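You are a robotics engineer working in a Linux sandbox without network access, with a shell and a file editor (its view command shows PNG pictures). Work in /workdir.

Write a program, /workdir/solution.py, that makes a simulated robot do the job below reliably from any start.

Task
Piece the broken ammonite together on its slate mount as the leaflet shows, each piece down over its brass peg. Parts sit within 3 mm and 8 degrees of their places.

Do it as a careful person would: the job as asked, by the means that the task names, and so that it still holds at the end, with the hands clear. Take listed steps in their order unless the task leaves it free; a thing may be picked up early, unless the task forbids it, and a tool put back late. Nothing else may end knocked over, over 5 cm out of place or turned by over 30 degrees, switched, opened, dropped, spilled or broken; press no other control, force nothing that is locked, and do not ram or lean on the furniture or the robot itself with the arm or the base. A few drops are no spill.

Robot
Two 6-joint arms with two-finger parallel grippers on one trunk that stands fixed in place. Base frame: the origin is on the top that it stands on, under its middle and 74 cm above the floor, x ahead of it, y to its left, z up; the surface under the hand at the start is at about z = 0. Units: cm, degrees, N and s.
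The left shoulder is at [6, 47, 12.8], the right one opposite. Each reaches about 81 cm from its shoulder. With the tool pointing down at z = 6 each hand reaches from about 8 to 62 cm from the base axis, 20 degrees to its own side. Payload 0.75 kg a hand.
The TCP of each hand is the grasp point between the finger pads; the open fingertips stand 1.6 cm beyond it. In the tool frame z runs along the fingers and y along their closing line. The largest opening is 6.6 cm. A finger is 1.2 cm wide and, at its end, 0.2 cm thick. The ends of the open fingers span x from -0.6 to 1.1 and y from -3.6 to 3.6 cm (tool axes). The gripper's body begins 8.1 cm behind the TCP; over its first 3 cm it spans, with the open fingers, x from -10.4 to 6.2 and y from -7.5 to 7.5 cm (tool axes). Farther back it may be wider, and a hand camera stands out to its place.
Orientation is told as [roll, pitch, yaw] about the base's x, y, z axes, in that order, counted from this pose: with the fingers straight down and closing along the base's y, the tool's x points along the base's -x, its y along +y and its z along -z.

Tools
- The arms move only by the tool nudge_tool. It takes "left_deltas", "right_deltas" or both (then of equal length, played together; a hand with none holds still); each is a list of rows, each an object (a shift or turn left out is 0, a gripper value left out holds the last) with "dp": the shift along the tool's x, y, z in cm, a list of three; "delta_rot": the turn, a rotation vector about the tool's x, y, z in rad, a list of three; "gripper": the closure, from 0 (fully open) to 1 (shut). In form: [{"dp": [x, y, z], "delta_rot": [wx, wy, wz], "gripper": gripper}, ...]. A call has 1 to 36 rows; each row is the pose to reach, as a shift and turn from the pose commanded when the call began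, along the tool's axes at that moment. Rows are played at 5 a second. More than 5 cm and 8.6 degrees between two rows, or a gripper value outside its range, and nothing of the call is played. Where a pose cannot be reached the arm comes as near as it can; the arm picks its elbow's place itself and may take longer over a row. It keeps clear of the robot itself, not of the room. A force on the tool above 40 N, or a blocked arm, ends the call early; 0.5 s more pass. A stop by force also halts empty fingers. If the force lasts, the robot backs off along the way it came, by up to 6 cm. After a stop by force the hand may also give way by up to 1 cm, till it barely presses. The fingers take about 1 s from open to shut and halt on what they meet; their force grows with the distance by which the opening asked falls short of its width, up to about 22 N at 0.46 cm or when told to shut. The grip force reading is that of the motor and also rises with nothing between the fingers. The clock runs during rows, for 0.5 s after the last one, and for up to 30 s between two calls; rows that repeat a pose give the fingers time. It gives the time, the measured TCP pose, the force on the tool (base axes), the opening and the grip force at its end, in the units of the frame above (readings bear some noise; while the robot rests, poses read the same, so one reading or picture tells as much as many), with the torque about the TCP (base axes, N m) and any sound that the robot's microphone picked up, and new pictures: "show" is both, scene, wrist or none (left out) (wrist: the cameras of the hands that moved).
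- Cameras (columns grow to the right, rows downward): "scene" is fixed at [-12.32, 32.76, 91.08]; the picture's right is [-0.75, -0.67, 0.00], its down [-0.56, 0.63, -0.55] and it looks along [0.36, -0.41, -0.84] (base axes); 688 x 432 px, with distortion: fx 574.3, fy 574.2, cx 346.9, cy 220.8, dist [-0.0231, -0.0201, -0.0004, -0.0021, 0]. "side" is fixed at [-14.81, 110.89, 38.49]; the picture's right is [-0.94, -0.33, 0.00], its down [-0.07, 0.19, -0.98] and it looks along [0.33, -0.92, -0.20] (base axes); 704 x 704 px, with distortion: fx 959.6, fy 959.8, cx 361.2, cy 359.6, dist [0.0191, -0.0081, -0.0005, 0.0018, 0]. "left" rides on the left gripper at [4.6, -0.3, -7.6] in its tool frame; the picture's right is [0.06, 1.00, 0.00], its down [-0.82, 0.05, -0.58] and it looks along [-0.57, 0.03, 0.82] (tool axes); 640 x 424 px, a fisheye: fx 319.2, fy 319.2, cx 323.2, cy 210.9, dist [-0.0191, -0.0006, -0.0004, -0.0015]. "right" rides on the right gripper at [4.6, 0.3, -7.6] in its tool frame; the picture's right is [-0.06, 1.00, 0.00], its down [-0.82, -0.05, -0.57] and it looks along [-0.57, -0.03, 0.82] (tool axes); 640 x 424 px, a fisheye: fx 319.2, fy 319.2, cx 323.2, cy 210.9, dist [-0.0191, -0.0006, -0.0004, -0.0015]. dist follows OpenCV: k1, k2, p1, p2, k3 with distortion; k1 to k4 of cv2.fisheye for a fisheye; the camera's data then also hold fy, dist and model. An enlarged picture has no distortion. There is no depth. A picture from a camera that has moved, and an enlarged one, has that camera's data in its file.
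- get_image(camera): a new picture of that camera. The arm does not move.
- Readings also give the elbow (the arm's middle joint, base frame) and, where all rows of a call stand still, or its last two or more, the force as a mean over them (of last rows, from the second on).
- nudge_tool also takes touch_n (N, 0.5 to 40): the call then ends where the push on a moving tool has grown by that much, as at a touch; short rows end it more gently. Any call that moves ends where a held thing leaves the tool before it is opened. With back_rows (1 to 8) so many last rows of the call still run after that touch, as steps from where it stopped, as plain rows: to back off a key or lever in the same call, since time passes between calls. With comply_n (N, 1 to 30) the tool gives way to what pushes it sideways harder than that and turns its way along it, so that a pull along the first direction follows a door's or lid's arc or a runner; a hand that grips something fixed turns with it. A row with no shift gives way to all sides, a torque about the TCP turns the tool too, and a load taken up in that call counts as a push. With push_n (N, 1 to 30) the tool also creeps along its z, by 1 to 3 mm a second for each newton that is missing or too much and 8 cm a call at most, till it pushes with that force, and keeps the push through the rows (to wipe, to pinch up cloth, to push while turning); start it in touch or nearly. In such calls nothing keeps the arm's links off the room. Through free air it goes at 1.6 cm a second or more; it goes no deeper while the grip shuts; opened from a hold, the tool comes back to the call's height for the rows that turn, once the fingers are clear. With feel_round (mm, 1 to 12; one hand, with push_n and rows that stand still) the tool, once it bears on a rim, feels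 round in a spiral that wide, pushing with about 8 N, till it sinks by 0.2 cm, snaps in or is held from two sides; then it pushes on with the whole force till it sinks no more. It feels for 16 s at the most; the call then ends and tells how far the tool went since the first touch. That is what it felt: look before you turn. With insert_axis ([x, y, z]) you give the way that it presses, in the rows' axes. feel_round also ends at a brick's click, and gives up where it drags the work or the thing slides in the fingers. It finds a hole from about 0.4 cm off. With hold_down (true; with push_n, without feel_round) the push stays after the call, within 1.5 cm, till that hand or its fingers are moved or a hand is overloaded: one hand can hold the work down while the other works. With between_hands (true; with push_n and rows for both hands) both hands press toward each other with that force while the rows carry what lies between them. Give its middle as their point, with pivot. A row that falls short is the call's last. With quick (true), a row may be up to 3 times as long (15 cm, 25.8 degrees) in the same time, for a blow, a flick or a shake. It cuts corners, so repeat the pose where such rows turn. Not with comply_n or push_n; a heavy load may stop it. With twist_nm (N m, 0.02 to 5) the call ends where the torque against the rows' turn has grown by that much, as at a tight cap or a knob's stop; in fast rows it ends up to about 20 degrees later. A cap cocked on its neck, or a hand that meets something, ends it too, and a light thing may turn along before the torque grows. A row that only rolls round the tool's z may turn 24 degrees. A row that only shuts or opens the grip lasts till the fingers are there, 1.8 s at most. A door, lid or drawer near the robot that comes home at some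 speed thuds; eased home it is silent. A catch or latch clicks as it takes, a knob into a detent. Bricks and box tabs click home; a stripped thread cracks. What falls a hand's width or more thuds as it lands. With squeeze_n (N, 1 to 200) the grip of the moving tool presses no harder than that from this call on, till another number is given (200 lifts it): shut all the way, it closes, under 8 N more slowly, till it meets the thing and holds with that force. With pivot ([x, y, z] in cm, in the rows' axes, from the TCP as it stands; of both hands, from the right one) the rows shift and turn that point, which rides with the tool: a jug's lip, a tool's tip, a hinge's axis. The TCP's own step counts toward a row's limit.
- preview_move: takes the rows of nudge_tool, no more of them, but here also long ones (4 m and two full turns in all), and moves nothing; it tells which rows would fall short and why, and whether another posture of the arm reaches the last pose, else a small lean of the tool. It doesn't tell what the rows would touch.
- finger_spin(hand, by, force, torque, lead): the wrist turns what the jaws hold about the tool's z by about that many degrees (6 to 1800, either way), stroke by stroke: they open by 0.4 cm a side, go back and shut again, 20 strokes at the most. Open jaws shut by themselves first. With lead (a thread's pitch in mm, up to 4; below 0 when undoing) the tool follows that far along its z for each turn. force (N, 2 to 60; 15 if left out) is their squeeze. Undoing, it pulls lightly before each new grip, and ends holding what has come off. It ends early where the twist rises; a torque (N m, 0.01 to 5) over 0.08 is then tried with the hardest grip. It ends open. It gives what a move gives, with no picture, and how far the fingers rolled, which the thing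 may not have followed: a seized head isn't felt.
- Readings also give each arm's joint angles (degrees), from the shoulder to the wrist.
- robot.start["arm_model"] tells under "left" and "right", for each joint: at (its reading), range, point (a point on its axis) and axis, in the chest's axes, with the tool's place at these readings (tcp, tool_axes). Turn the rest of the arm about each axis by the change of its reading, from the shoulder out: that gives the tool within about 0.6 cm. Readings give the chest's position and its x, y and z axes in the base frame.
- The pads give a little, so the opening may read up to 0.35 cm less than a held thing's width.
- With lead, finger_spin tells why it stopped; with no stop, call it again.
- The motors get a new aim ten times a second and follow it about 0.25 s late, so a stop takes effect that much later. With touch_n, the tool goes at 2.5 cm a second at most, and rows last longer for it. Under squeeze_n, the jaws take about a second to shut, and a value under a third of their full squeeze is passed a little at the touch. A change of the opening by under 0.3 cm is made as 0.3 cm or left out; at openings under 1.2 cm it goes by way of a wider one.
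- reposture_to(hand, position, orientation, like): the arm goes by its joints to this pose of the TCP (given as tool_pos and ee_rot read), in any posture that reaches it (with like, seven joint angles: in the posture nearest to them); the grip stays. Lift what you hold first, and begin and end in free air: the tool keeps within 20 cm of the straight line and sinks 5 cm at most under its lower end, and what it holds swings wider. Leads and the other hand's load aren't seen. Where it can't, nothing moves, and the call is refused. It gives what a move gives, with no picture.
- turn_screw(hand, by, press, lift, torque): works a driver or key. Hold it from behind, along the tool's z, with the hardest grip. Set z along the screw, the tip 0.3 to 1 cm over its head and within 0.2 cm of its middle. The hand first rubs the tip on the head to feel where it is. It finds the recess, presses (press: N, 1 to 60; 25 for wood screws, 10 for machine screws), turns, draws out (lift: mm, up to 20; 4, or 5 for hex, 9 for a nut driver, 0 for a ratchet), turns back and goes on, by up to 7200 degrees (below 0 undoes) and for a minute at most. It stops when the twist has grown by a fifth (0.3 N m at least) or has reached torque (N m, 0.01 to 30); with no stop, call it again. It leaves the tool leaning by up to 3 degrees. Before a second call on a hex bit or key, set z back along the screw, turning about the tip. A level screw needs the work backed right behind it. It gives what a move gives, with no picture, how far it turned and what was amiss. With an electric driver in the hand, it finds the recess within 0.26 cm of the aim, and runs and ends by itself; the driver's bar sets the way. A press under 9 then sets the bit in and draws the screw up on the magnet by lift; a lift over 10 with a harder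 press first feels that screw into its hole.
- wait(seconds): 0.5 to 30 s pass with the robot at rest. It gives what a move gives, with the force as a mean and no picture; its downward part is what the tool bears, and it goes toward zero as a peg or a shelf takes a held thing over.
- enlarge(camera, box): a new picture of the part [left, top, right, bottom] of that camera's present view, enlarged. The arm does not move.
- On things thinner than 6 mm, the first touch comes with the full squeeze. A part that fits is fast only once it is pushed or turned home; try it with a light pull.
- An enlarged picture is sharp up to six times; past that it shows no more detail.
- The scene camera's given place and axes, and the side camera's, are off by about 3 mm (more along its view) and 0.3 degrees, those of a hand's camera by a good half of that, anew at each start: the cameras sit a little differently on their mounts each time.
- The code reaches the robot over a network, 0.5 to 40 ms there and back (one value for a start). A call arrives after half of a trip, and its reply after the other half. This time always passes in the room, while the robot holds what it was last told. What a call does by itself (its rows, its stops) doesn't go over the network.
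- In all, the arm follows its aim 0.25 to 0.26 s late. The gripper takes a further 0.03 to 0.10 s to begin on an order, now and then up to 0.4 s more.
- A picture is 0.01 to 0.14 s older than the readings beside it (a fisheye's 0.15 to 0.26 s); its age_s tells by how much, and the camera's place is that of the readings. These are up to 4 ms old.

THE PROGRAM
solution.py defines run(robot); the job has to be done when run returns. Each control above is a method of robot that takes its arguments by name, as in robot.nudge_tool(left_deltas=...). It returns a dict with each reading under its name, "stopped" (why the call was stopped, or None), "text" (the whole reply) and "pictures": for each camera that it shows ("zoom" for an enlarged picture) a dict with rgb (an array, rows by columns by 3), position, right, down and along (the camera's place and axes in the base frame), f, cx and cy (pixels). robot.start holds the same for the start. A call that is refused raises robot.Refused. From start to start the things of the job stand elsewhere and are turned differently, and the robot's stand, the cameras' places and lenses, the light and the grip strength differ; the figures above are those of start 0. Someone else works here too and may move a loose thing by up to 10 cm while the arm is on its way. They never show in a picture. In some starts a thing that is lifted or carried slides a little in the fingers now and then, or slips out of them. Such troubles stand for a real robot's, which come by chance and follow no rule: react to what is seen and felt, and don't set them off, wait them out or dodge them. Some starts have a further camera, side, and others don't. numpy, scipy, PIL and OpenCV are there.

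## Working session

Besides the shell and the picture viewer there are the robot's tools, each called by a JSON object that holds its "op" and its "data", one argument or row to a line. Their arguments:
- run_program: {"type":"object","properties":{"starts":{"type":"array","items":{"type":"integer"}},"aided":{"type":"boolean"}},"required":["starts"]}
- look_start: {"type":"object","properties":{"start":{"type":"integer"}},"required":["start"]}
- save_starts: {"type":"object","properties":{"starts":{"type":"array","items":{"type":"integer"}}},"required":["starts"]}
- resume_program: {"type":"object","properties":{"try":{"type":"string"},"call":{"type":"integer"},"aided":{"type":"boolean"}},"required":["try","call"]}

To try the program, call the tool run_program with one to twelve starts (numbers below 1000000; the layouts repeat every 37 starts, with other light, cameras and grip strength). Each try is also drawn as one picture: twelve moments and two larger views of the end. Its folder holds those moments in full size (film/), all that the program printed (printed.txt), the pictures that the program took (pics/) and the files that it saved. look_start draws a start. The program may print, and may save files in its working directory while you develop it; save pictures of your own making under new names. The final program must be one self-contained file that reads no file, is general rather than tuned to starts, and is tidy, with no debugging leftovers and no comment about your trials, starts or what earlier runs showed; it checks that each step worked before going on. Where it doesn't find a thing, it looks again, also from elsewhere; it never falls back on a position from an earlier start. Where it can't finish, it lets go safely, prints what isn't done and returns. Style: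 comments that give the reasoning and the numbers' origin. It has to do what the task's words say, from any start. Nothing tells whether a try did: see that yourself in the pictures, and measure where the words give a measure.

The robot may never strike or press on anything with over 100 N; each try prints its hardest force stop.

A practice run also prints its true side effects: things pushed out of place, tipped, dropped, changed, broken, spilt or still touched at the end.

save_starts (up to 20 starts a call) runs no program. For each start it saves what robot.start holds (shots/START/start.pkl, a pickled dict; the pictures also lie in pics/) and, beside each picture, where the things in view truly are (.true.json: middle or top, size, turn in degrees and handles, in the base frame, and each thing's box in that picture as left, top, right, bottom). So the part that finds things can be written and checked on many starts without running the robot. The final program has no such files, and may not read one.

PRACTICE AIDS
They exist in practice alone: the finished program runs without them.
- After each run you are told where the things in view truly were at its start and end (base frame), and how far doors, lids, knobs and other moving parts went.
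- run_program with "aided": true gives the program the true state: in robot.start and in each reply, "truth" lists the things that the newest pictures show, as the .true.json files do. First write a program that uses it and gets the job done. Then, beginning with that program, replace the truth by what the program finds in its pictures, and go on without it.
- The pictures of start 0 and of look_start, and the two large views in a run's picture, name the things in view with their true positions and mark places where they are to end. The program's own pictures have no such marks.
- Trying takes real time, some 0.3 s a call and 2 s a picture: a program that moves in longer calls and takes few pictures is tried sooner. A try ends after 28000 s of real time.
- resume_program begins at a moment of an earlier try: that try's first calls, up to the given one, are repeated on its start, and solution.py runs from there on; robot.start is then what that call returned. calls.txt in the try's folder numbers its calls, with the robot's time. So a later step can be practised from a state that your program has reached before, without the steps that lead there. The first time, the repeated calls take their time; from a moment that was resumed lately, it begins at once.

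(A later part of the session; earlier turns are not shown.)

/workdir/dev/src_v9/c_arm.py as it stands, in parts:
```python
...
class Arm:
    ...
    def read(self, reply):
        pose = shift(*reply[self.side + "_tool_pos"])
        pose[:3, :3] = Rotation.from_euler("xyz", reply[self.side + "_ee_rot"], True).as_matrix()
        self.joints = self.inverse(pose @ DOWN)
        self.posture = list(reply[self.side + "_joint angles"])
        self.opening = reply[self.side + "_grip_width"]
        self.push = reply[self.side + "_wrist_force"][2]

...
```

View /tmp/w.png

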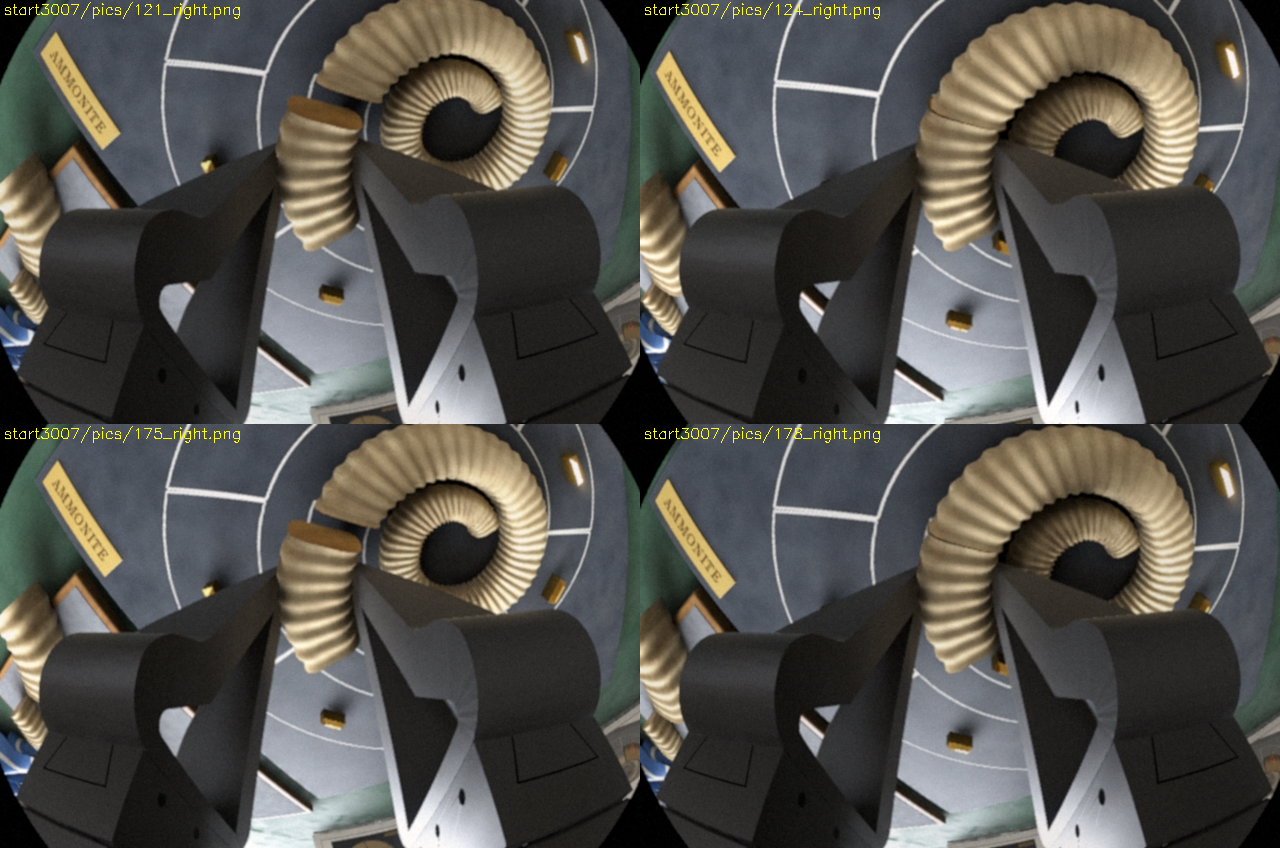

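```bash
cd /workdir && cat > solution.py <<'E'
def run(robot):
    for k, v in robot.start.items():
        if k.startswith("right_") or k == "stopped":
            print(k, v)
E
sed -n "/^class Arm/,/    def move(self/p" dev/solution_v9.py | sed -n 1,150p
```

```text
class Arm:
    """One arm, moved in true poses: it allows for its calibrated errors and for joint friction."""

    def __init__(self, robot, side):
        self.robot, self.side = robot, side
        model = robot.start["arm_model"][side]
        corners = np.array([model["point"][i] for i in (1, 3, 5)] + [model["tcp"]])
        self.shoulder = corners[0] + robot.start["chest position"]
        self.links = norm(np.diff(corners, axis=0))
        self.errors = np.zeros(len(UNKNOWNS))
        self.lag, self.extra_lag, self.rising = JOINT_LAG.copy(), np.zeros(6), np.ones(6, int)
        self.read(robot.start)
        self.command = self.forward(self.joints)
        self.interrupted = False    # if so, the command is known only roughly
        self.camera_mount = inv(self.command) @ View(robot.start["pictures"][side]).pose

    def forward(self, joints):
        """The tool's pose; all angles are zero when the arm points straight up."""
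        heading, shoulder, elbow, twist, bend, roll = joints
        return (shift(*self.shoulder) @ turn(z=heading) @ turn(y=shoulder) @ shift(z=self.links[0])
                @ turn(y=elbow) @ shift(z=self.links[1]) @ turn(z=twist) @ turn(y=bend)
                @ turn(z=roll) @ shift(z=self.links[2]))

    def inverse(self, pose):
        """Joint angles with the elbow up.  Out of reach, the elbow's angle is zero."""
        upper, fore, hand = self.links
        x, y, z = pose[:3, 3] - hand * pose[:3, 2] - self.shoulder
        cosine = (x * x + y * y + z * z - upper ** 2 - fore ** 2) / (2 * upper * fore)
        heading, elbow = math.atan2(y, x), math.acos(max(-1, min(1, cosine)))
        shoulder = (math.atan2(math.hypot(x, y), z)
                    - math.atan2(fore * math.sin(elbow), upper + fore * math.cos(elbow)))
        wrist = turn(y=-shoulder - elbow) @ turn(z=-heading) @ pose
        return np.array([heading, shoulder, elbow, math.atan2(wrist[1, 2], wrist[0, 2]),
                         tilt_of(wrist), math.atan2(wrist[2, 1], -wrist[2, 0])])

    @staticmethod
    def bias(joints, errors):
        """True minus read angles: wrong zeros, and a sag that grows with each joint's lever."""
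        upper, fore, hand = np.sin(np.cumsum(joints[[1, 2, 4]]))
        return errors[:6] + [0, errors[6] * (upper + fore) / 2, errors[7] * fore, 0,
                             errors[8] * hand, 0]

    def true_pose(self, joints, errors):
        return from_twist(errors[9:15]) @ self.forward(joints + self.bias(joints, errors))

    def camera_pose(self, joints, errors):
        return self.true_pose(joints, errors) @ self.camera_mount @ from_twist(errors[15:])

    def joints_for(self, pose):
        """The readings at which the tool truly has this pose."""
        true = self.inverse(inv(from_twist(self.errors[9:15])) @ pose)
        return true - self.bias(true - self.errors[:6], self.errors)

    @property
    def pose(self):
        return self.true_pose(self.joints, self.errors)

    def reaches(self, *poses):
        """Whether the poses lie within the joints' ranges by a safe margin, with the elbow still
        well bent, and the last joint gets from one to the next without going the long way round."""
        rolls = []
        for pose in poses:
            _, shoulder, elbow, twist, bend, roll = self.joints_for(pose) / DEG
            if not (shoulder < 76 and 24 < elbow < 155 and abs(twist) < 80 and 20 < bend < 120
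                    and abs(roll) < 165):
                return False
            rolls.append(roll)
        return max(rolls) - min(rolls) < 180

    def read(self, reply):
        pose = shift(*reply[self.side + "_tool_pos"])
        pose[:3, :3] = Rotation.from_euler("xyz", reply[self.side + "_ee_rot"], True).as_matrix()
        self.joints = self.inverse(pose @ DOWN)
        self.posture = list(reply[self.side + "_joint angles"])
        self.opening = reply[self.side + "_grip_width"]
        self.push = reply[self.side + "_wrist_force"][2]

    def reposture(self, pose):
        """Go to a pose by the robot's own planning.  Afterwards the command is known exactly."""
        command = self.forward(self.joints_for(pose))
        angles = Rotation.from_matrix((command @ DOWN)[:3, :3]).as_euler("xyz", True)
        self.read(self.robot.reposture_to(hand=self.side, position=command[:3, 3].tolist(),
                                          orientation=angles.tolist(), like=self.posture))
        self.command, self.interrupted = command, False

    def play(self, commands, **row_options):
        """Send commanded poses as rows, 36 to a call."""
        for first in range(0, len(commands), 36):
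            batch = commands[first:first + 36]
            twists = [to_twist(inv(self.command) @ pose) for pose in batch]
            rows = [dict(dp=twist[:3].tolist(), delta_rot=twist[3:].tolist(), **row_options)
                    for twist in twists]
            reply = self.robot.nudge_tool(**{self.side + "_deltas": rows})
            self.read(reply)
            self.command = batch[-1]
            if reply["stopped"] or "out of reach" in reply["text"]:
                self.command, self.interrupted = self.aim(self.joints), True
                raise Setback(f"the {self.side} arm stopped: {reply['stopped'] or 'out of reach'}")

    def joints_toward(self, pose, before):
        """The joints for a pose on the way.  The tool stays as much nearer to the shoulder as keeps
        the elbow bent by 20 degrees, and turns only as far as keeps the wrist off its stops."""
        pose = pose.copy()
        shoulder = apply(from_twist(self.errors[9:15]), self.shoulder)
        longest = self.links[:2].sum() * math.cos((20 * DEG + self.errors[2] + self.errors[7]) / 2)
        for _ in range(4):
            wrist = pose[:3, 3] - self.links[2] * pose[:3, 2] - shoulder
            excess = max(0.0, norm(wrist[:2]) - math.sqrt(longest ** 2 - wrist[2] ** 2))
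            joints = self.joints_for(shift(*-excess * wrist[:2] / norm(wrist[:2])) @ pose)
            joints[5] = before[5] + math.remainder(joints[5] - before[5], 2 * math.pi)
            if (abs(joints) <= JOINT_STOPS).all():
                break
            joints = np.clip(joints, -JOINT_STOPS, JOINT_STOPS)
            pose[:3, :3] = self.true_pose(joints, self.errors)[:3, :3]
        return joints

    def attains(self, pose):
        """Whether a move to this pose would get all the way there, if only just."""
        joints = self.joints_for(pose)
        return np.allclose(self.joints_toward(pose, joints), joints)

    def lag_scale(self, joints):
        reach = norm((self.forward(joints)[:3, 3] - self.shoulder)[:2])
        return np.array([1, reach / 50, 1, 1, 1, 1])

    def aim(self, joints):
        """The command that brings the joints to these angles, going their present ways."""
        lag = self.lag[self.rising, range(6)] + self.extra_lag
        return self.forward(joints + lag * self.lag_scale(joints))

    def move(self, *goals, stride=3.5, free=True):
```

{"op": "resume_program", "data": {
  "try": "039_start3007",
  "call": 96
}}

```text
start 3007: the program ran to its end; ended at 245 s after 0 calls; force stops 0; side effects: fossil piece is still touched; picture: runs/040_start3007/film.png
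truly, at the start (base frame, cm): slate mount middle [28.6, -8.4, 1.8], turned 2.0 degrees; ammonite piece middle [39.3, -40.9, 2.8], turned 6.0 degrees; ammonite piece middle [39.3, 26.0, 2.7], turned 10.0 degrees; ammonite piece middle [27.3, 18.7, 2.5], turned 72.0 degrees; ammonite piece middle [21.6, -28.1, 2.4], turned -31.0 degrees; ammonite piece middle [32.1, -29.7, 2.2], turned 160.0 degrees; ammonite piece middle [40.8, 13.3, 2.1], turned 10.0 degrees; ammonite piece middle [25.8, -39.7, 2.0], turned -30.0 degrees; ammonite piece middle [28.5, 28.7, 1.9], turned -87.0 degrees; ammonite piece middle [44.2, 7.1, 1.0], turned 8.0 degrees; fossil board middle [33.5, 21.5, 0.4], turned -90.0 degrees; ammonite leaflet middle [62.2, -4.9, 13.3], turned -88.0 degrees; fossil board middle [33.5, -33.5, 0.4], turned -90.0 degrees
truly, at the end (base frame, cm): slate mount middle [28.6, -8.4, 1.8], turned 2.0 degrees; ammonite piece middle [39.3, -40.9, 2.8], turned 6.0 degrees; ammonite piece middle [39.3, 26.0, 2.7], turned 10.0 degrees; ammonite piece middle [27.3, 18.7, 2.5], turned 72.0 degrees; ammonite piece middle [21.6, -28.1, 2.4], turned -31.0 degrees; ammonite piece middle [32.1, -29.7, 2.2], turned 160.0 degrees; ammonite piece middle [40.8, 13.3, 2.1], turned 10.0 degrees; ammonite piece middle [25.8, -39.7, 2.0], turned -30.0 degrees; ammonite piece middle [28.5, 28.7, 1.9], turned -87.0 degrees; ammonite piece middle [26.1, -10.9, 3.8], turned 164.0 degrees; fossil board middle [33.5, -33.5, 0.4], turned -90.0 degrees; fossil board middle [33.5, 21.5, 0.4], turned -90.0 degrees; ammonite leaflet middle [62.2, -4.9, 13.3], turned -88.0 degrees
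stopped None
right_tool_pos [26.53, -12.01, 4.5]
right_ee_rot [-2.4, -0.3, -25.2]
right_wrist_force [-3.7, -6.4, -0.9]
right_mean force [-3.28, -6.48, -1.06]
right_wrist_torque [0.12, -0.13, 0.05]
right_grip_width 2.04
right_finger_force 31.9
right_joint angles [59.8, 18.8, 0.0, 100.8, -0.5, 62.8, 85.2]
right_elbow [13.7, -33.79, 39.31]
```

{"op": "resume_program", "data": {
  "try": "039_start3007",
  "call": 97
}}

```text
start 3007: the program ran to its end; ended at 248 s after 0 calls; force stops 0; side effects: fossil piece is still touched; fossil slate is still touched; picture: runs/041_start3007/film.png
truly, at the start (base frame, cm): slate mount middle [28.6, -8.4, 1.8], turned 2.0 degrees; ammonite piece middle [39.3, -40.9, 2.8], turned 6.0 degrees; ammonite piece middle [39.3, 26.0, 2.7], turned 10.0 degrees; ammonite piece middle [27.3, 18.7, 2.5], turned 72.0 degrees; ammonite piece middle [21.6, -28.1, 2.4], turned -31.0 degrees; ammonite piece middle [32.1, -29.7, 2.2], turned 160.0 degrees; ammonite piece middle [40.8, 13.3, 2.1], turned 10.0 degrees; ammonite piece middle [25.8, -39.7, 2.0], turned -30.0 degrees; ammonite piece middle [28.5, 28.7, 1.9], turned -87.0 degrees; ammonite piece middle [44.2, 7.1, 1.0], turned 8.0 degrees; fossil board middle [33.5, 21.5, 0.4], turned -90.0 degrees; ammonite leaflet middle [62.2, -4.9, 13.3], turned -88.0 degrees; fossil board middle [33.5, -33.5, 0.4], turned -90.0 degrees
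truly, at the end (base frame, cm): slate mount middle [28.6, -8.4, 1.8], turned 2.0 degrees; ammonite piece middle [39.3, -40.9, 2.8], turned 6.0 degrees; ammonite piece middle [39.3, 26.0, 2.7], turned 10.0 degrees; ammonite piece middle [27.3, 18.7, 2.5], turned 72.0 degrees; ammonite piece middle [21.6, -28.1, 2.4], turned -31.0 degrees; ammonite piece middle [32.1, -29.7, 2.2], turned 160.0 degrees; ammonite piece middle [40.8, 13.3, 2.1], turned 10.0 degrees; ammonite piece middle [25.8, -39.7, 2.0], turned -30.0 degrees; ammonite piece middle [28.5, 28.7, 1.9], turned -87.0 degrees; ammonite piece middle [25.9, -11.0, 2.6], turned 164.0 degrees; fossil board middle [33.5, -33.5, 0.4], turned -90.0 degrees; fossil board middle [33.5, 21.5, 0.4], turned -90.0 degrees; ammonite leaflet middle [62.2, -4.9, 13.3], turned -88.0 degrees
stopped None
right_tool_pos [26.39, -12.05, 3.36]
right_ee_rot [-2.7, -0.3, -25.2]
right_wrist_force [-2.6, -6.5, 16.5]
right_mean force [-2.05, -6.2, 16.11]
right_wrist_torque [0.19, 0.04, 0.07]
right_grip_width 2.02
right_finger_force 31.9
right_joint angles [60.0, 19.9, 0.0, 101.6, -0.5, 61.2, 85.4]
right_elbow [13.9, -33.29, 39.01]
```

{"op": "resume_program", "data": {
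  "try": "039_start3007",
  "call": 99
}}

```text
start 3007: the program ran to its end; ended at 249 s after 0 calls; force stops 1, the hardest at 40 N; side effects: fossil piece is still touched; fossil slate is still touched; picture: runs/042_start3007/film.png
truly, at the start (base frame, cm): slate mount middle [28.6, -8.4, 1.8], turned 2.0 degrees; ammonite piece middle [39.3, -40.9, 2.8], turned 6.0 degrees; ammonite piece middle [39.3, 26.0, 2.7], turned 10.0 degrees; ammonite piece middle [27.3, 18.7, 2.5], turned 72.0 degrees; ammonite piece middle [21.6, -28.1, 2.4], turned -31.0 degrees; ammonite piece middle [32.1, -29.7, 2.2], turned 160.0 degrees; ammonite piece middle [40.8, 13.3, 2.1], turned 10.0 degrees; ammonite piece middle [25.8, -39.7, 2.0], turned -30.0 degrees; ammonite piece middle [28.5, 28.7, 1.9], turned -87.0 degrees; ammonite piece middle [44.2, 7.1, 1.0], turned 8.0 degrees; fossil board middle [33.5, 21.5, 0.4], turned -90.0 degrees; ammonite leaflet middle [62.2, -4.9, 13.3], turned -88.0 degrees; fossil board middle [33.5, -33.5, 0.4], turned -90.0 degrees
truly, at the end (base frame, cm): slate mount middle [28.6, -8.4, 1.8], turned 2.0 degrees; ammonite piece middle [39.3, -40.9, 2.8], turned 6.0 degrees; ammonite piece middle [39.3, 26.0, 2.7], turned 10.0 degrees; ammonite piece middle [27.3, 18.7, 2.5], turned 72.0 degrees; ammonite piece middle [21.6, -28.1, 2.4], turned -31.0 degrees; ammonite piece middle [32.1, -29.7, 2.2], turned 160.0 degrees; ammonite piece middle [40.8, 13.3, 2.1], turned 10.0 degrees; ammonite piece middle [25.8, -39.7, 2.0], turned -30.0 degrees; ammonite piece middle [28.5, 28.7, 1.9], turned -87.0 degrees; ammonite piece middle [25.9, -11.0, 2.6], turned 164.0 degrees; fossil board middle [33.5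, -33.5, 0.4], turned -90.0 degrees; fossil board middle [33.5, 21.5, 0.4], turned -90.0 degrees; ammonite leaflet middle [62.2, -4.9, 13.3], turned -88.0 degrees
stopped stopped in row 3 (right hand): the force on the tool passed its limit at 40 N (the readings are from after the stop); the commanded pose is now the measured one
right_tool_pos [26.39, -12.06, 3.36]
right_ee_rot [-2.6, -0.1, -24.6]
right_wrist_force [-0.6, -3.5, -1.2]
right_wrist_torque [0.99, 0.08, 0.13]
right_grip_width 2.04
right_finger_force 32.0
right_joint angles [59.9, 19.9, 0.0, 101.7, -0.4, 61.0, 84.6]
right_elbow [13.9, -33.32, 39.0]
```

```bash
cd /workdir && cp dev/solution_v9.py solution.py
```

```text
(no output)
```

```bash
cd /workdir && cmp solution.py dev/solution_v9.py && echo same
```

```text
same
```

{"op": "run_program", "data": {
  "starts": [3012,3013,3014,3015,3016,3017,3018,3019,3020,3021,3022,3023]
}}

```text
start 3012: the program ran to its end; ended at 856 s after 401 calls; force stops 0; side effects: none; picture: runs/043_start3012/film.png
truly, at the start (base frame, cm): slate mount middle [34.0, -4.9, 1.8], turned -4.0 degrees; ammonite piece middle [46.0, -39.6, 2.8], turned -161.0 degrees; ammonite piece middle [44.3, 26.6, 2.7], turned 173.0 degrees; ammonite piece middle [26.1, 17.4, 2.5], turned -110.0 degrees; ammonite piece middle [26.3, -21.1, 1.9], turned -175.0 degrees; ammonite piece middle [42.8, -27.9, 2.2], turned 39.0 degrees; ammonite piece middle [40.5, 16.4, 2.1], turned -95.0 degrees; ammonite piece middle [12.6, -23.3, 1.2], turned -116.0 degrees; ammonite piece middle [26.7, 27.7, 1.9], turned 160.0 degrees; ammonite piece middle [34.5, 16.6, 1.8], turned -75.0 degrees; fossil board middle [33.5, 21.5, 0.4], turned -90.0 degrees; ammonite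 leaflet middle [61.1, 0.9, 13.3], turned -88.0 degrees; fossil board middle [33.5, -33.5, 0.4], turned -90.0 degrees
truly, at the end (base frame, cm): slate mount middle [34.0, -4.9, 1.8], turned -4.0 degrees; ammonite piece middle [38.0, -10.9, 3.6], turned -145.0 degrees; ammonite piece middle [30.2, -11.4, 3.5], turned 163.0 degrees; ammonite piece middle [25.5, -6.2, 3.3], turned 110.0 degrees; ammonite piece middle [26.6, 0.1, 3.2], turned 57.0 degrees; ammonite piece middle [31.7, 2.7, 3.0], turned 7.0 degrees; ammonite piece middle [36.3, 0.5, 2.9], turned -45.0 degrees; ammonite piece middle [37.4, -3.9, 2.8], turned -97.0 degrees; ammonite piece middle [34.9, -7.1, 2.7], turned -150.0 degrees; ammonite piece middle [31.1, -7.1, 2.6], turned 157.0 degrees; duster middle [29.7, -59.6, 2.3], its own corners [[35.3, -58.7, 0.1], [30.1, -68.4, 0.8], [25.6, -68.2, 0.1], [31.3, -48.8, 0.9]], 19% lying open; fossil board middle [33.5, -33.5, 0.4], turned -90.0 degrees; fossil board middle [33.5, 21.5, 0.4], turned -90.0 degrees
piece 2: it sits too deep or too far askew in the fingers
piece 2: it clings to a finger
piece 5: it is not in the fingers
All nine pieces sit on their pegs.

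start 3013: the program ran to its end; ended at 804 s after 386 calls; force stops 0; side effects: none; picture: runs/043_start3013/film.png
truly, at the start (base frame, cm): slate mount middle [32.1, -6.6, 1.8], turned 6.0 degrees; ammonite piece middle [47.9, -37.4, 2.7], turned -8.0 degrees; ammonite piece middle [36.2, 27.1, 2.7], turned -15.0 degrees; ammonite piece middle [34.4, 19.6, 2.5], turned 3.0 degrees; ammonite piece middle [22.0, -24.2, 2.4], turned -1.0 degrees; ammonite piece middle [34.6, -34.1, 2.2], turned 145.0 degrees; ammonite piece middle [43.7, 18.0, 2.1], turned -170.0 degrees; ammonite piece middle [25.7, -39.7, 2.0], turned -30.0 degrees; ammonite piece middle [26.1, 26.6, 1.9], turned 162.0 degrees; ammonite piece middle [34.8, 11.6, 1.8], turned 162.0 degrees; fossil board middle [33.2, 20.7, 0.4], turned -88.0 degrees; fossil board middle [33.5, -33.5, 0.4], turned -90.0 degrees; ammonite leaflet middle [62.0, -3.6, 13.3], turned -90.0 degrees
truly, at the end (base frame, cm): slate mount middle [32.1, -6.6, 1.8], turned 6.0 degrees; ammonite piece middle [37.1, -11.8, 3.6], turned -136.0 degrees; ammonite piece middle [29.4, -13.7, 3.5], turned 173.0 degrees; ammonite piece middle [23.9, -9.4, 3.3], turned 120.0 degrees; ammonite piece middle [24.0, -2.9, 3.2], turned 67.0 degrees; ammonite piece middle [28.5, 0.5, 3.0], turned 16.0 degrees; ammonite piece middle [33.5, -0.8, 2.9], turned -37.0 degrees; ammonite piece middle [35.3, -5.0, 2.8], turned -90.0 degrees; ammonite piece middle [33.3, -8.7, 2.7], turned -141.0 degrees; ammonite piece middle [29.6, -9.3, 2.6], turned 168.0 degrees; duster middle [29.7, -59.6, 2.3], its own corners [[35.3, -58.7, 0.1], [30.0, -68.4, 0.8], [25.6, -68.2, 0.1], [31.3, -48.8, 0.9]], 19% lying open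; fossil board middle [33.5, -33.5, 0.4], turned -90.0 degrees; fossil board middle [33.2, 20.7, 0.4], turned -88.0 degrees
piece 3: the right arm stopped: stopped in row 6 (right hand): the held thing left the tool; the commanded pose is now the measured one
All nine pieces sit on their pegs.

start 3014: the program ran to its end; ended at 697 s after 335 calls; force stops 0; side effects: none; picture: runs/043_start3014/film.png
truly, at the start (base frame, cm): slate mount middle [31.8, -5.6, 1.8], turned -90.0 degrees; ammonite piece middle [36.2, -39.4, 2.8], turned 131.0 degrees; ammonite piece middle [45.3, 27.2, 2.7], turned -120.0 degrees; ammonite piece middle [26.1, 17.4, 2.5], turned -110.0 degrees; ammonite piece middle [20.1, -28.7, 2.4], turned -172.0 degrees; ammonite piece middle [31.7, -26.4, 2.2], turned 48.0 degrees; ammonite piece middle [42.3, 16.3, 2.1], turned 80.0 degrees; ammonite piece middle [26.1, -38.7, 2.0], turned -179.0 degrees; ammonite piece middle [26.7, 27.7, 1.9], turned 160.0 degrees; ammonite piece middle [34.2, 21.2, 1.8], turned 18.0 degrees; fossil board middle [33.5, 21.5, 0.4], turned -90.0 degrees; ammonite leaflet middle [61.0, -4.1, 13.3], turned -92.0 degrees; fossil board middle [33.2, -34.8, 0.4], turned -86.0 degrees
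truly, at the end (base frame, cm): slate mount middle [31.8, -5.6, 1.8], turned -90.0 degrees; ammonite piece middle [26.0, -10.1, 3.6], turned 128.0 degrees; ammonite piece middle [24.9, -2.2, 3.5], turned 76.0 degrees; ammonite piece middle [29.9, 2.8, 3.3], turned 24.0 degrees; ammonite piece middle [36.2, 2.1, 3.2], turned -27.0 degrees; ammonite piece middle [39.2, -2.7, 3.0], turned -80.0 degrees; ammonite piece middle [37.4, -7.6, 2.9], turned -132.0 degrees; ammonite piece middle [33.0, -8.9, 2.8], turned 177.0 degrees; ammonite piece middle [29.5, -6.6, 2.7], turned 125.0 degrees; ammonite piece middle [29.3, -2.9, 2.6], turned 72.0 degrees; duster middle [29.7, -59.6, 2.3], its own corners [[35.3, -58.7, 0.1], [30.0, -68.4, 0.8], [25.6, -68.2, 0.1], [31.3, -48.8, 0.9]], 19% lying open; fossil board middle [33.2, -34.8, 0.4], turned -86.0 degrees; fossil board middle [33.5, 21.5, 0.4], turned -90.0 degrees
All nine pieces sit on their pegs.

start 3015: the program ran to its end; ended at 676 s after 330 calls; force stops 0; side effects: none; picture: runs/043_start3015/film.png
truly, at the start (base frame, cm): slate mount middle [32.5, -1.0, 1.8], turned -90.0 degrees; ammonite piece middle [42.0, -35.3, 2.8], turned 5.0 degrees; ammonite piece middle [39.3, 31.0, 2.7], turned 10.0 degrees; ammonite piece middle [26.1, 22.4, 2.5], turned -110.0 degrees; ammonite piece middle [17.3, -20.8, 1.6], turned -103.0 degrees; ammonite piece middle [35.6, -19.0, 2.2], turned -27.0 degrees; ammonite piece middle [38.3, 17.3, 2.1], turned -122.0 degrees; ammonite piece middle [25.8, -34.7, 2.0], turned -30.0 degrees; ammonite piece middle [26.7, 32.7, 1.9], turned 160.0 degrees; ammonite piece middle [36.3, 24.4, 1.8], turned 171.0 degrees; fossil board middle [33.5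, 26.5, 0.4], turned -90.0 degrees; ammonite leaflet middle [61.3, 0.1, 13.3], turned -85.0 degrees; fossil board middle [33.5, -28.5, 0.4], turned -90.0 degrees
truly, at the end (base frame, cm): slate mount middle [32.5, -1.0, 1.8], turned -90.0 degrees; ammonite piece middle [26.8, -5.4, 3.6], turned 128.0 degrees; ammonite piece middle [25.7, 2.3, 3.5], turned 77.0 degrees; ammonite piece middle [30.6, 7.4, 3.3], turned 24.0 degrees; ammonite piece middle [36.9, 6.8, 3.2], turned -28.0 degrees; ammonite piece middle [39.9, 1.9, 3.0], turned -80.0 degrees; ammonite piece middle [38.1, -3.0, 2.9], turned -132.0 degrees; ammonite piece middle [33.7, -4.3, 2.8], turned 177.0 degrees; ammonite piece middle [30.3, -1.9, 2.7], turned 125.0 degrees; ammonite piece middle [30.0, 1.8, 2.6], turned 72.0 degrees; duster middle [29.7, -54.6, 2.3], its own corners [[35.3, -53.7, 0.1], [30.1, -63.4, 0.8], [25.6, -63.2, 0.1], [31.3, -43.8, 0.9]], 19% lying open; fossil board middle [33.5, -28.5, 0.4], turned -90.0 degrees; fossil board middle [33.5, 26.5, 0.4], turned -90.0 degrees
All nine pieces sit on their pegs.

start 3016: the program ran to its end; ended at 856 s after 412 calls; force stops 0; side effects: none; picture: runs/043_start3016/film.png
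truly, at the start (base frame, cm): slate mount middle [32.5, -6.0, 1.8], turned -90.0 degrees; ammonite piece middle [46.4, -38.3, 2.8], turned 180.0 degrees; ammonite piece middle [36.1, 25.5, 2.7], turned 157.0 degrees; ammonite piece middle [26.1, 17.4, 2.5], turned -110.0 degrees; ammonite piece middle [16.0, -27.0, 1.6], turned -81.0 degrees; ammonite piece middle [42.4, -23.0, 2.2], turned 2.0 degrees; ammonite piece middle [44.5, 11.5, 2.1], turned 155.0 degrees; ammonite piece middle [25.8, -39.7, 2.0], turned -30.0 degrees; ammonite piece middle [26.7, 27.7, 1.9], turned 160.0 degrees; ammonite piece middle [34.5, 16.6, 1.8], turned -75.0 degrees; ammonite leaflet middle [60.9, -9.5, 13.3], turned -87.0 degrees; fossil board middle [33.5, 21.5, 0.4], turned -90.0 degrees; fossil board middle [33.5, -33.5, 0.4], turned -90.0 degrees
truly, at the end (base frame, cm): slate mount middle [32.5, -6.0, 1.8], turned -90.0 degrees; ammonite piece middle [26.8, -10.4, 3.6], turned 128.0 degrees; ammonite piece middle [25.7, -2.6, 3.5], turned 76.0 degrees; ammonite piece middle [30.6, 2.5, 3.3], turned 24.0 degrees; ammonite piece middle [36.9, 1.8, 3.2], turned -28.0 degrees; ammonite piece middle [39.9, -3.1, 3.0], turned -80.0 degrees; ammonite piece middle [38.1, -7.9, 2.9], turned -132.0 degrees; ammonite piece middle [33.7, -9.3, 2.8], turned 178.0 degrees; ammonite piece middle [30.3, -7.0, 2.7], turned 124.0 degrees; ammonite piece middle [30.0, -3.2, 2.6], turned 73.0 degrees; duster middle [29.7, -59.6, 2.3], its own corners [[35.3, -58.7, 0.1], [30.1, -68.4, 0.8], [25.6, -68.2, 0.1], [31.3, -48.8, 0.9]], 19% lying open; fossil board middle [33.5, -33.5, 0.4], turned -90.0 degrees; fossil board middle [33.5, 21.5, 0.4], turned -90.0 degrees
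piece 4: the right arm stopped: stopped in row 5 (right hand): the held thing left the tool; the commanded pose is now the measured one
piece 6: the right arm stopped: out of reach
All nine pieces sit on their pegs.

start 3017: the program ran to its end; ended at 733 s after 351 calls; force stops 0; side effects: none; picture: runs/043_start3017/film.png
truly, at the start (base frame, cm): slate mount middle [33.1, -5.6, 1.8], turned -88.0 degrees; ammonite piece middle [44.8, -37.0, 2.8], turned 27.0 degrees; ammonite piece middle [45.6, 27.6, 2.7], turned 110.0 degrees; ammonite piece middle [26.1, 17.4, 2.5], turned -110.0 degrees; ammonite piece middle [22.2, -27.6, 2.4], turned -99.0 degrees; ammonite piece middle [44.6, -26.5, 2.2], turned -115.0 degrees; ammonite piece middle [44.9, 16.9, 2.1], turned 43.0 degrees; ammonite piece middle [25.8, -39.7, 2.0], turned -30.0 degrees; ammonite piece middle [36.7, 14.4, 1.9], turned -106.0 degrees; ammonite piece middle [34.9, 21.6, 1.8], turned 69.0 degrees; fossil board middle [33.5, 21.5, 0.4], turned -90.0 degrees; fossil board middle [33.5, -33.5, 0.4], turned -90.0 degrees; ammonite leaflet middle [62.1, -9.1, 13.3], turned -90.0 degrees
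truly, at the end (base frame, cm): slate mount middle [33.1, -5.6, 1.8], turned -88.0 degrees; ammonite piece middle [27.5, -10.3, 3.6], turned 130.0 degrees; ammonite piece middle [26.1, -2.5, 3.5], turned 78.0 degrees; ammonite piece middle [30.8, 2.7, 3.3], turned 26.0 degrees; ammonite piece middle [37.2, 2.2, 3.2], turned -25.0 degrees; ammonite piece middle [40.4, -2.4, 3.0], turned -78.0 degrees; ammonite piece middle [38.8, -7.3, 2.9], turned -129.0 degrees; ammonite piece middle [34.5, -8.9, 2.8], turned 179.0 degrees; ammonite piece middle [30.9, -6.7, 2.7], turned 127.0 degrees; ammonite piece middle [30.6, -3.0, 2.6], turned 75.0 degrees; duster middle [29.7, -59.6, 2.3], its own corners [[35.3, -58.7, 0.1], [30.1, -68.4, 0.8], [25.6, -68.2, 0.1], [31.3, -48.8, 0.9]], 19% lying open; fossil board middle [33.5, -33.5, 0.4], turned -90.0 degrees; fossil board middle [33.5, 21.5, 0.4], turned -90.0 degrees
All nine pieces sit on their pegs.

start 3018: the program ran to its end; ended at 675 s after 325 calls; force stops 0; side effects: none; picture: runs/043_start3018/film.png
truly, at the start (base frame, cm): slate mount middle [32.2, -5.2, 1.8], turned -90.0 degrees; ammonite piece middle [58.3, -35.0, 2.0], turned -158.0 degrees; ammonite piece middle [39.3, 26.0, 2.7], turned 10.0 degrees; ammonite piece middle [26.1, 17.4, 2.5], turned -110.0 degrees; ammonite piece middle [25.9, -25.9, 2.4], turned -80.0 degrees; ammonite piece middle [33.1, -29.9, 2.2], turned 58.0 degrees; ammonite piece middle [45.0, 17.2, 2.1], turned -138.0 degrees; ammonite piece middle [26.0, -40.2, 2.0], turned -35.0 degrees; ammonite piece middle [30.9, 28.5, 1.9], turned -95.0 degrees; ammonite piece middle [35.7, 15.1, 1.8], turned 121.0 degrees; fossil board middle [33.5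, 21.5, 0.4], turned -90.0 degrees; ammonite leaflet middle [62.0, -0.6, 13.3], turned -88.0 degrees; fossil board middle [34.2, -34.8, 0.4], turned -95.0 degrees
truly, at the end (base frame, cm): slate mount middle [32.2, -5.2, 1.8], turned -90.0 degrees; ammonite piece middle [26.5, -9.6, 3.6], turned 128.0 degrees; ammonite piece middle [25.5, -1.8, 3.5], turned 76.0 degrees; ammonite piece middle [30.4, 3.2, 3.3], turned 24.0 degrees; ammonite piece middle [36.6, 2.6, 3.2], turned -28.0 degrees; ammonite piece middle [39.6, -2.3, 3.0], turned -79.0 degrees; ammonite piece middle [37.9, -7.2, 2.9], turned -131.0 degrees; ammonite piece middle [33.4, -8.6, 2.8], turned 176.0 degrees; ammonite piece middle [30.0, -6.2, 2.7], turned 123.0 degrees; ammonite piece middle [29.8, -2.4, 2.6], turned 73.0 degrees; duster middle [29.7, -59.6, 2.3], its own corners [[35.3, -58.7, 0.1], [30.1, -68.4, 0.8], [25.6, -68.2, 0.1], [31.3, -48.8, 0.9]], 19% lying open; fossil board middle [34.2, -34.7, 0.4], turned -95.0 degrees; fossil board middle [33.5, 21.5, 0.4], turned -90.0 degrees
All nine pieces sit on their pegs.

start 3019: the program ran to its end; ended at 759 s after 379 calls; force stops 0; side effects: none; picture: runs/043_start3019/film.png
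truly, at the start (base frame, cm): slate mount middle [31.4, -0.7, 1.8], turned -90.0 degrees; ammonite piece middle [35.4, -34.4, 2.8], turned -85.0 degrees; ammonite piece middle [44.3, 30.6, 2.7], turned -123.0 degrees; ammonite piece middle [26.8, 23.1, 2.5], turned -111.0 degrees; ammonite piece middle [23.5, -20.0, 2.4], turned -145.0 degrees; ammonite piece middle [44.2, -21.7, 2.2], turned 23.0 degrees; ammonite piece middle [41.6, 20.3, 2.1], turned -62.0 degrees; ammonite piece middle [26.2, -34.7, 2.0], turned -26.0 degrees; ammonite piece middle [27.7, 33.4, 1.9], turned 159.0 degrees; ammonite piece middle [35.1, 22.0, 1.8], turned -76.0 degrees; fossil board middle [34.3, 27.0, 0.4], turned -91.0 degrees; fossil board middle [33.5, -28.0, 0.4], turned -86.0 degrees; ammonite leaflet middle [62.1, 1.4, 13.3], turned -87.0 degrees
truly, at the end (base frame, cm): slate mount middle [31.5, -0.7, 1.8], turned -90.0 degrees; ammonite piece middle [25.7, -5.2, 3.6], turned 129.0 degrees; ammonite piece middle [24.6, 2.6, 3.5], turned 76.0 degrees; ammonite piece middle [29.6, 7.7, 3.3], turned 24.0 degrees; ammonite piece middle [35.9, 6.9, 3.2], turned -28.0 degrees; ammonite piece middle [38.9, 2.1, 3.0], turned -78.0 degrees; ammonite piece middle [37.1, -2.8, 2.9], turned -132.0 degrees; ammonite piece middle [32.6, -4.1, 2.8], turned 176.0 degrees; ammonite piece middle [29.3, -1.8, 2.7], turned 124.0 degrees; ammonite piece middle [29.0, 2.0, 2.6], turned 72.0 degrees; duster middle [29.7, -54.6, 2.3], its own corners [[35.3, -53.7, 0.1], [30.1, -63.4, 0.8], [25.6, -63.2, 0.1], [31.3, -43.8, 0.9]], 19% lying open; fossil board middle [34.3, 27.0, 0.4], turned -91.0 degrees; fossil board middle [33.5, -28.0, 0.4], turned -86.0 degrees
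All nine pieces sit on their pegs.

start 3020: the program ran to its end; ended at 725 s after 351 calls; force stops 0; side effects: none; picture: runs/043_start3020/film.png
truly, at the start (base frame, cm): slate mount middle [34.3, 9.6, 1.8], turned -90.0 degrees; ammonite piece middle [32.6, -13.2, 2.8], turned 173.0 degrees; ammonite piece middle [43.3, 40.4, 2.7], turned 178.0 degrees; ammonite piece middle [26.5, 33.2, 2.5], turned -113.0 degrees; ammonite piece middle [18.8, -11.2, 2.0], turned -44.0 degrees; ammonite piece middle [43.1, -11.9, 2.2], turned 51.0 degrees; ammonite piece middle [41.2, 28.6, 2.1], turned -79.0 degrees; ammonite piece middle [25.7, -24.7, 2.0], turned -30.0 degrees; ammonite piece middle [30.9, 43.0, 1.9], turned 52.0 degrees; ammonite piece middle [33.3, 28.1, 1.8], turned 109.0 degrees; duster middle [29.7, -44.6, 2.3], its own corners [[35.3, -43.7, 0.1], [30.0, -53.4, 0.8], [25.6, -53.2, 0.1], [31.3, -33.8, 0.9]], 19% lying open; fossil board middle [34.0, 37.0, 0.4], turned -93.0 degrees; fossil board middle [33.5, -18.5, 0.4], turned -90.0 degrees; ammonite leaflet middle [61.4, 8.3, 13.3], turned -88.0 degrees
truly, at the end (base frame, cm): slate mount middle [34.3, 9.6, 1.8], turned -90.0 degrees; ammonite piece middle [28.5, 5.3, 3.6], turned 129.0 degrees; ammonite piece middle [27.5, 13.0, 3.5], turned 76.0 degrees; ammonite piece middle [32.4, 18.1, 3.3], turned 23.0 degrees; ammonite piece middle [38.8, 17.3, 3.2], turned -29.0 degrees; ammonite piece middle [41.8, 12.4, 3.0], turned -80.0 degrees; ammonite piece middle [39.9, 7.6, 2.9], turned -132.0 degrees; ammonite piece middle [35.5, 6.3, 2.8], turned 176.0 degrees; ammonite piece middle [32.1, 8.6, 2.7], turned 122.0 degrees; ammonite piece middle [31.9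, 12.4, 2.6], turned 75.0 degrees; duster middle [29.7, -44.6, 2.3], its own corners [[35.3, -43.7, 0.1], [30.0, -53.4, 0.8], [25.6, -53.2, 0.1], [31.3, -33.8, 0.9]], 19% lying open; fossil board middle [34.0, 37.0, 0.4], turned -93.0 degrees; fossil board middle [33.5, -18.5, 0.4], turned -90.0 degrees
All nine pieces sit on their pegs.

start 3021: the program ran to its end; ended at 693 s after 337 calls; force stops 0; side effects: none; picture: runs/043_start3021/film.png
truly, at the start (base frame, cm): slate mount middle [31.5, -6.7, 1.8], turned -87.0 degrees; ammonite piece middle [37.4, -37.7, 2.8], turned 156.0 degrees; ammonite piece middle [45.2, 25.6, 2.7], turned -88.0 degrees; ammonite piece middle [26.2, 18.1, 2.5], turned -113.0 degrees; ammonite piece middle [13.6, -21.7, 1.6], turned 85.0 degrees; ammonite piece middle [32.2, -25.8, 2.2], turned 147.0 degrees; ammonite piece middle [42.3, 16.2, 2.1], turned 77.0 degrees; ammonite piece middle [25.7, -39.7, 2.0], turned -30.0 degrees; ammonite piece middle [26.9, 26.2, 1.9], turned 10.0 degrees; ammonite piece middle [36.1, 19.7, 1.8], turned 159.0 degrees; fossil board middle [33.8, 21.9, 0.4], turned -93.0 degrees; ammonite leaflet middle [61.2, -1.8, 13.3], turned -94.0 degrees; fossil board middle [33.5, -33.5, 0.4], turned -90.0 degrees
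truly, at the end (base frame, cm): slate mount middle [31.5, -6.7, 1.8], turned -87.0 degrees; ammonite piece middle [26.0, -11.5, 3.6], turned 131.0 degrees; ammonite piece middle [24.5, -3.8, 3.5], turned 80.0 degrees; ammonite piece middle [29.2, 1.5, 3.3], turned 27.0 degrees; ammonite piece middle [35.6, 1.2, 3.2], turned -25.0 degrees; ammonite piece middle [38.8, -3.5, 3.0], turned -76.0 degrees; ammonite piece middle [37.2, -8.5, 2.9], turned -128.0 degrees; ammonite piece middle [32.9, -10.1, 2.8], turned 180.0 degrees; ammonite piece middle [29.4, -7.9, 2.7], turned 127.0 degrees; ammonite piece middle [28.9, -4.1, 2.6], turned 75.0 degrees; duster middle [29.7, -59.6, 2.3], its own corners [[35.3, -58.7, 0.1], [30.0, -68.4, 0.8], [25.6, -68.2, 0.1], [31.3, -48.8, 0.9]], 19% lying open; fossil board middle [33.5, -33.5, 0.4], turned -90.0 degrees; fossil board middle [33.8, 21.9, 0.4], turned -93.0 degrees
All nine pieces sit on their pegs.

start 3022: the program ran to its end; ended at 841 s after 404 calls; force stops 0; side effects: none; picture: runs/043_start3022/film.png
truly, at the start (base frame, cm): slate mount middle [32.5, -11.0, 1.8], turned -90.0 degrees; ammonite piece middle [30.5, -36.1, 2.8], turned -173.0 degrees; ammonite piece middle [39.3, 21.0, 2.7], turned 10.0 degrees; ammonite piece middle [26.1, 12.4, 2.5], turned -110.0 degrees; ammonite piece middle [22.0, -28.6, 2.4], turned 175.0 degrees; ammonite piece middle [41.1, -32.3, 2.2], turned -79.0 degrees; ammonite piece middle [42.3, 11.3, 2.1], turned 80.0 degrees; ammonite piece middle [25.8, -44.7, 2.0], turned -30.0 degrees; ammonite piece middle [26.7, 22.7, 1.9], turned 160.0 degrees; ammonite piece middle [34.6, 6.4, 1.8], turned 61.0 degrees; fossil board middle [33.5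, 16.5, 0.4], turned -90.0 degrees; ammonite leaflet middle [59.4, -2.1, 13.3], turned -94.0 degrees; fossil board middle [33.5, -38.5, 0.4], turned -90.0 degrees
truly, at the end (base frame, cm): slate mount middle [32.5, -11.0, 1.8], turned -90.0 degrees; ammonite piece middle [26.8, -15.4, 3.6], turned 128.0 degrees; ammonite piece middle [25.7, -7.6, 3.5], turned 76.0 degrees; ammonite piece middle [30.6, -2.5, 3.3], turned 24.0 degrees; ammonite piece middle [36.9, -3.2, 3.2], turned -27.0 degrees; ammonite piece middle [39.9, -8.1, 3.0], turned -80.0 degrees; ammonite piece middle [38.2, -13.0, 2.9], turned -131.0 degrees; ammonite piece middle [33.7, -14.3, 2.8], turned 176.0 degrees; ammonite piece middle [30.4, -12.0, 2.7], turned 123.0 degrees; ammonite piece middle [30.0, -8.2, 2.6], turned 72.0 degrees; fossil board middle [33.5, -38.5, 0.4], turned -90.0 degrees; duster middle [29.7, -64.6, 2.3], its own corners [[35.3, -63.7, 0.1], [30.1, -73.4, 0.8], [25.6, -73.2, 0.1], [31.3, -53.8, 0.9]], 19% lying open; fossil board middle [33.5, 16.5, 0.4], turned -90.0 degrees
piece 1: it has swung in the fingers on its way down
piece 9: the right arm stopped: stopped in row 6 (right hand): the held thing left the tool; the commanded pose is now the measured one
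All nine pieces sit on their pegs.

start 3023: the program ran to its end; ended at 642 s after 316 calls; force stops 0; side effects: none; picture: runs/043_start3023/film.png
truly, at the start (base frame, cm): slate mount middle [32.5, -6.0, 1.8], turned -90.0 degrees; ammonite piece middle [35.9, -38.8, 2.8], turned 84.0 degrees; ammonite piece middle [38.8, 26.2, 2.7], turned 133.0 degrees; ammonite piece middle [26.1, 17.4, 2.5], turned -110.0 degrees; ammonite piece middle [14.6, -27.9, 1.6], turned -135.0 degrees; ammonite piece middle [40.4, -24.8, 2.2], turned 40.0 degrees; ammonite piece middle [43.3, 11.6, 2.1], turned 173.0 degrees; ammonite piece middle [25.7, -39.7, 2.0], turned -30.0 degrees; ammonite piece middle [26.7, 27.7, 1.9], turned 160.0 degrees; ammonite piece middle [35.4, 12.4, 1.8], turned -109.0 degrees; ammonite leaflet middle [59.3, -6.9, 13.3], turned -89.0 degrees; fossil board middle [33.5, 21.5, 0.4], turned -90.0 degrees; fossil board middle [33.5, -33.5, 0.4], turned -90.0 degrees
truly, at the end (base frame, cm): slate mount middle [32.5, -6.0, 1.8], turned -90.0 degrees; ammonite piece middle [26.8, -10.4, 3.6], turned 128.0 degrees; ammonite piece middle [25.6, -2.6, 3.5], turned 76.0 degrees; ammonite piece middle [30.6, 2.4, 3.3], turned 24.0 degrees; ammonite piece middle [36.9, 1.8, 3.2], turned -28.0 degrees; ammonite piece middle [39.9, -3.1, 3.0], turned -80.0 degrees; ammonite piece middle [38.1, -8.0, 2.9], turned -131.0 degrees; ammonite piece middle [33.7, -9.4, 2.8], turned 176.0 degrees; ammonite piece middle [30.3, -7.0, 2.7], turned 124.0 degrees; ammonite piece middle [30.1, -3.3, 2.6], turned 71.0 degrees; duster middle [29.7, -59.6, 2.3], its own corners [[35.3, -58.7, 0.1], [30.0, -68.4, 0.8], [25.6, -68.2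, 0.1], [31.3, -48.8, 0.9]], 19% lying open; fossil board middle [33.5, -33.5, 0.4], turned -90.0 degrees; fossil board middle [33.5, 21.5, 0.4], turned -90.0 degrees
All nine pieces sit on their pegs.
```

```bash
cd /workdir; python - <<'E'
s=open('/tmp/chk2.py').read()
a=s.index('D={');b=s.index('for s,t')
D='''D={3012:"34.0 -4.9 -4 38.0 -10.9 -145 30.2 -11.4 163 25.5 -6.2 110 26.6 0.1 57 31.7 2.7 7 36.3 0.5 -45 37.4 -3.9 -97 34.9 -7.1 -150 31.1 -7.1 157",
3013:"32.1 -6.6 6 37.1 -11.8 -136 29.4 -13.7 173 23.9 -9.4 120 24.0 -2.9 67 28.5 0.5 16 33.5 -0.8 -37 35.3 -5.0 -90 33.3 -8.7 -141 29.6 -9.3 168",
3014:"31.8 -5.6 -90 26.0 -10.1 128 24.9 -2.2 76 29.9 2.8 24 36.2 2.1 -27 39.2 -2.7 -80 37.4 -7.6 -132 33.0 -8.9 177 29.5 -6.6 125 29.3 -2.9 72",
3015:"32.5 -1.0 -90 26.8 -5.4 128 25.7 2.3 77 30.6 7.4 24 36.9 6.8 -28 39.9 1.9 -80 38.1 -3.0 -132 33.7 -4.3 177 30.3 -1.9 125 30.0 1.8 72",
3016:"32.5 -6.0 -90 26.8 -10.4 128 25.7 -2.6 76 30.6 2.5 24 36.9 1.8 -28 39.9 -3.1 -80 38.1 -7.9 -132 33.7 -9.3 178 30.3 -7.0 124 30.0 -3.2 73",
3017:"33.1 -5.6 -88 27.5 -10.3 130 26.1 -2.5 78 30.8 2.7 26 37.2 2.2 -25 40.4 -2.4 -78 38.8 -7.3 -129 34.5 -8.9 179 30.9 -6.7 127 30.6 -3.0 75",
3018:"32.2 -5.2 -90 26.5 -9.6 128 25.5 -1.8 76 30.4 3.2 24 36.6 2.6 -28 39.6 -2.3 -79 37.9 -7.2 -131 33.4 -8.6 176 30.0 -6.2 123 29.8 -2.4 73",
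3019:"31.5 -0.7 -90 25.7 -5.2 129 24.6 2.6 76 29.6 7.7 24 35.9 6.9 -28 38.9 2.1 -78 37.1 -2.8 -132 32.6 -4.1 176 29.3 -1.8 124 29.0 2.0 72",
3020:"34.3 9.6 -90 28.5 5.3 129 27.5 13.0 76 32.4 18.1 23 38.8 17.3 -29 41.8 12.4 -80 39.9 7.6 -132 35.5 6.3 176 32.1 8.6 122 31.9 12.4 75",
3021:"31.5 -6.7 -87 26.0 -11.5 131 24.5 -3.8 80 29.2 1.5 27 35.6 1.2 -25 38.8 -3.5 -76 37.2 -8.5 -128 32.9 -10.1 180 29.4 -7.9 127 28.9 -4.1 75",
3022:"32.5 -11.0 -90 26.8 -15.4 128 25.7 -7.6 76 30.6 -2.5 24 36.9 -3.2 -27 39.9 -8.1 -80 38.2 -13.0 -131 33.7 -14.3 176 30.4 -12.0 123 30.0 -8.2 72",
3023:"32.5 -6.0 -90 26.8 -10.4 128 25.6 -2.6 76 30.6 2.4 24 36.9 1.8 -28 39.9 -3.1 -80 38.1 -8.0 -131 33.7 -9.4 176 30.3 -7.0 124 30.1 -3.3 71"}
'''
exec(s[:a]+D+s[b:])
E
cmp solution.py runs/043_start3023/solution.py && cmp solution.py runs/039_start3000/solution.py && echo "final file = tested file"
```

```text
3012 max 0.12 cm 1 deg
3013 max 0.13 cm 2 deg
3014 max 0.10 cm 1 deg
3015 max 0.11 cm 1 deg
3016 max 0.11 cm 2 deg
3017 max 0.15 cm 1 deg
3018 max 0.16 cm 1 deg
3019 max 0.15 cm 2 deg
3020 max 0.15 cm 3 deg
3021 max 0.15 cm 1 deg
3022 max 0.11 cm 1 deg
3023 max 0.14 cm 1 deg
final file = tested file
```

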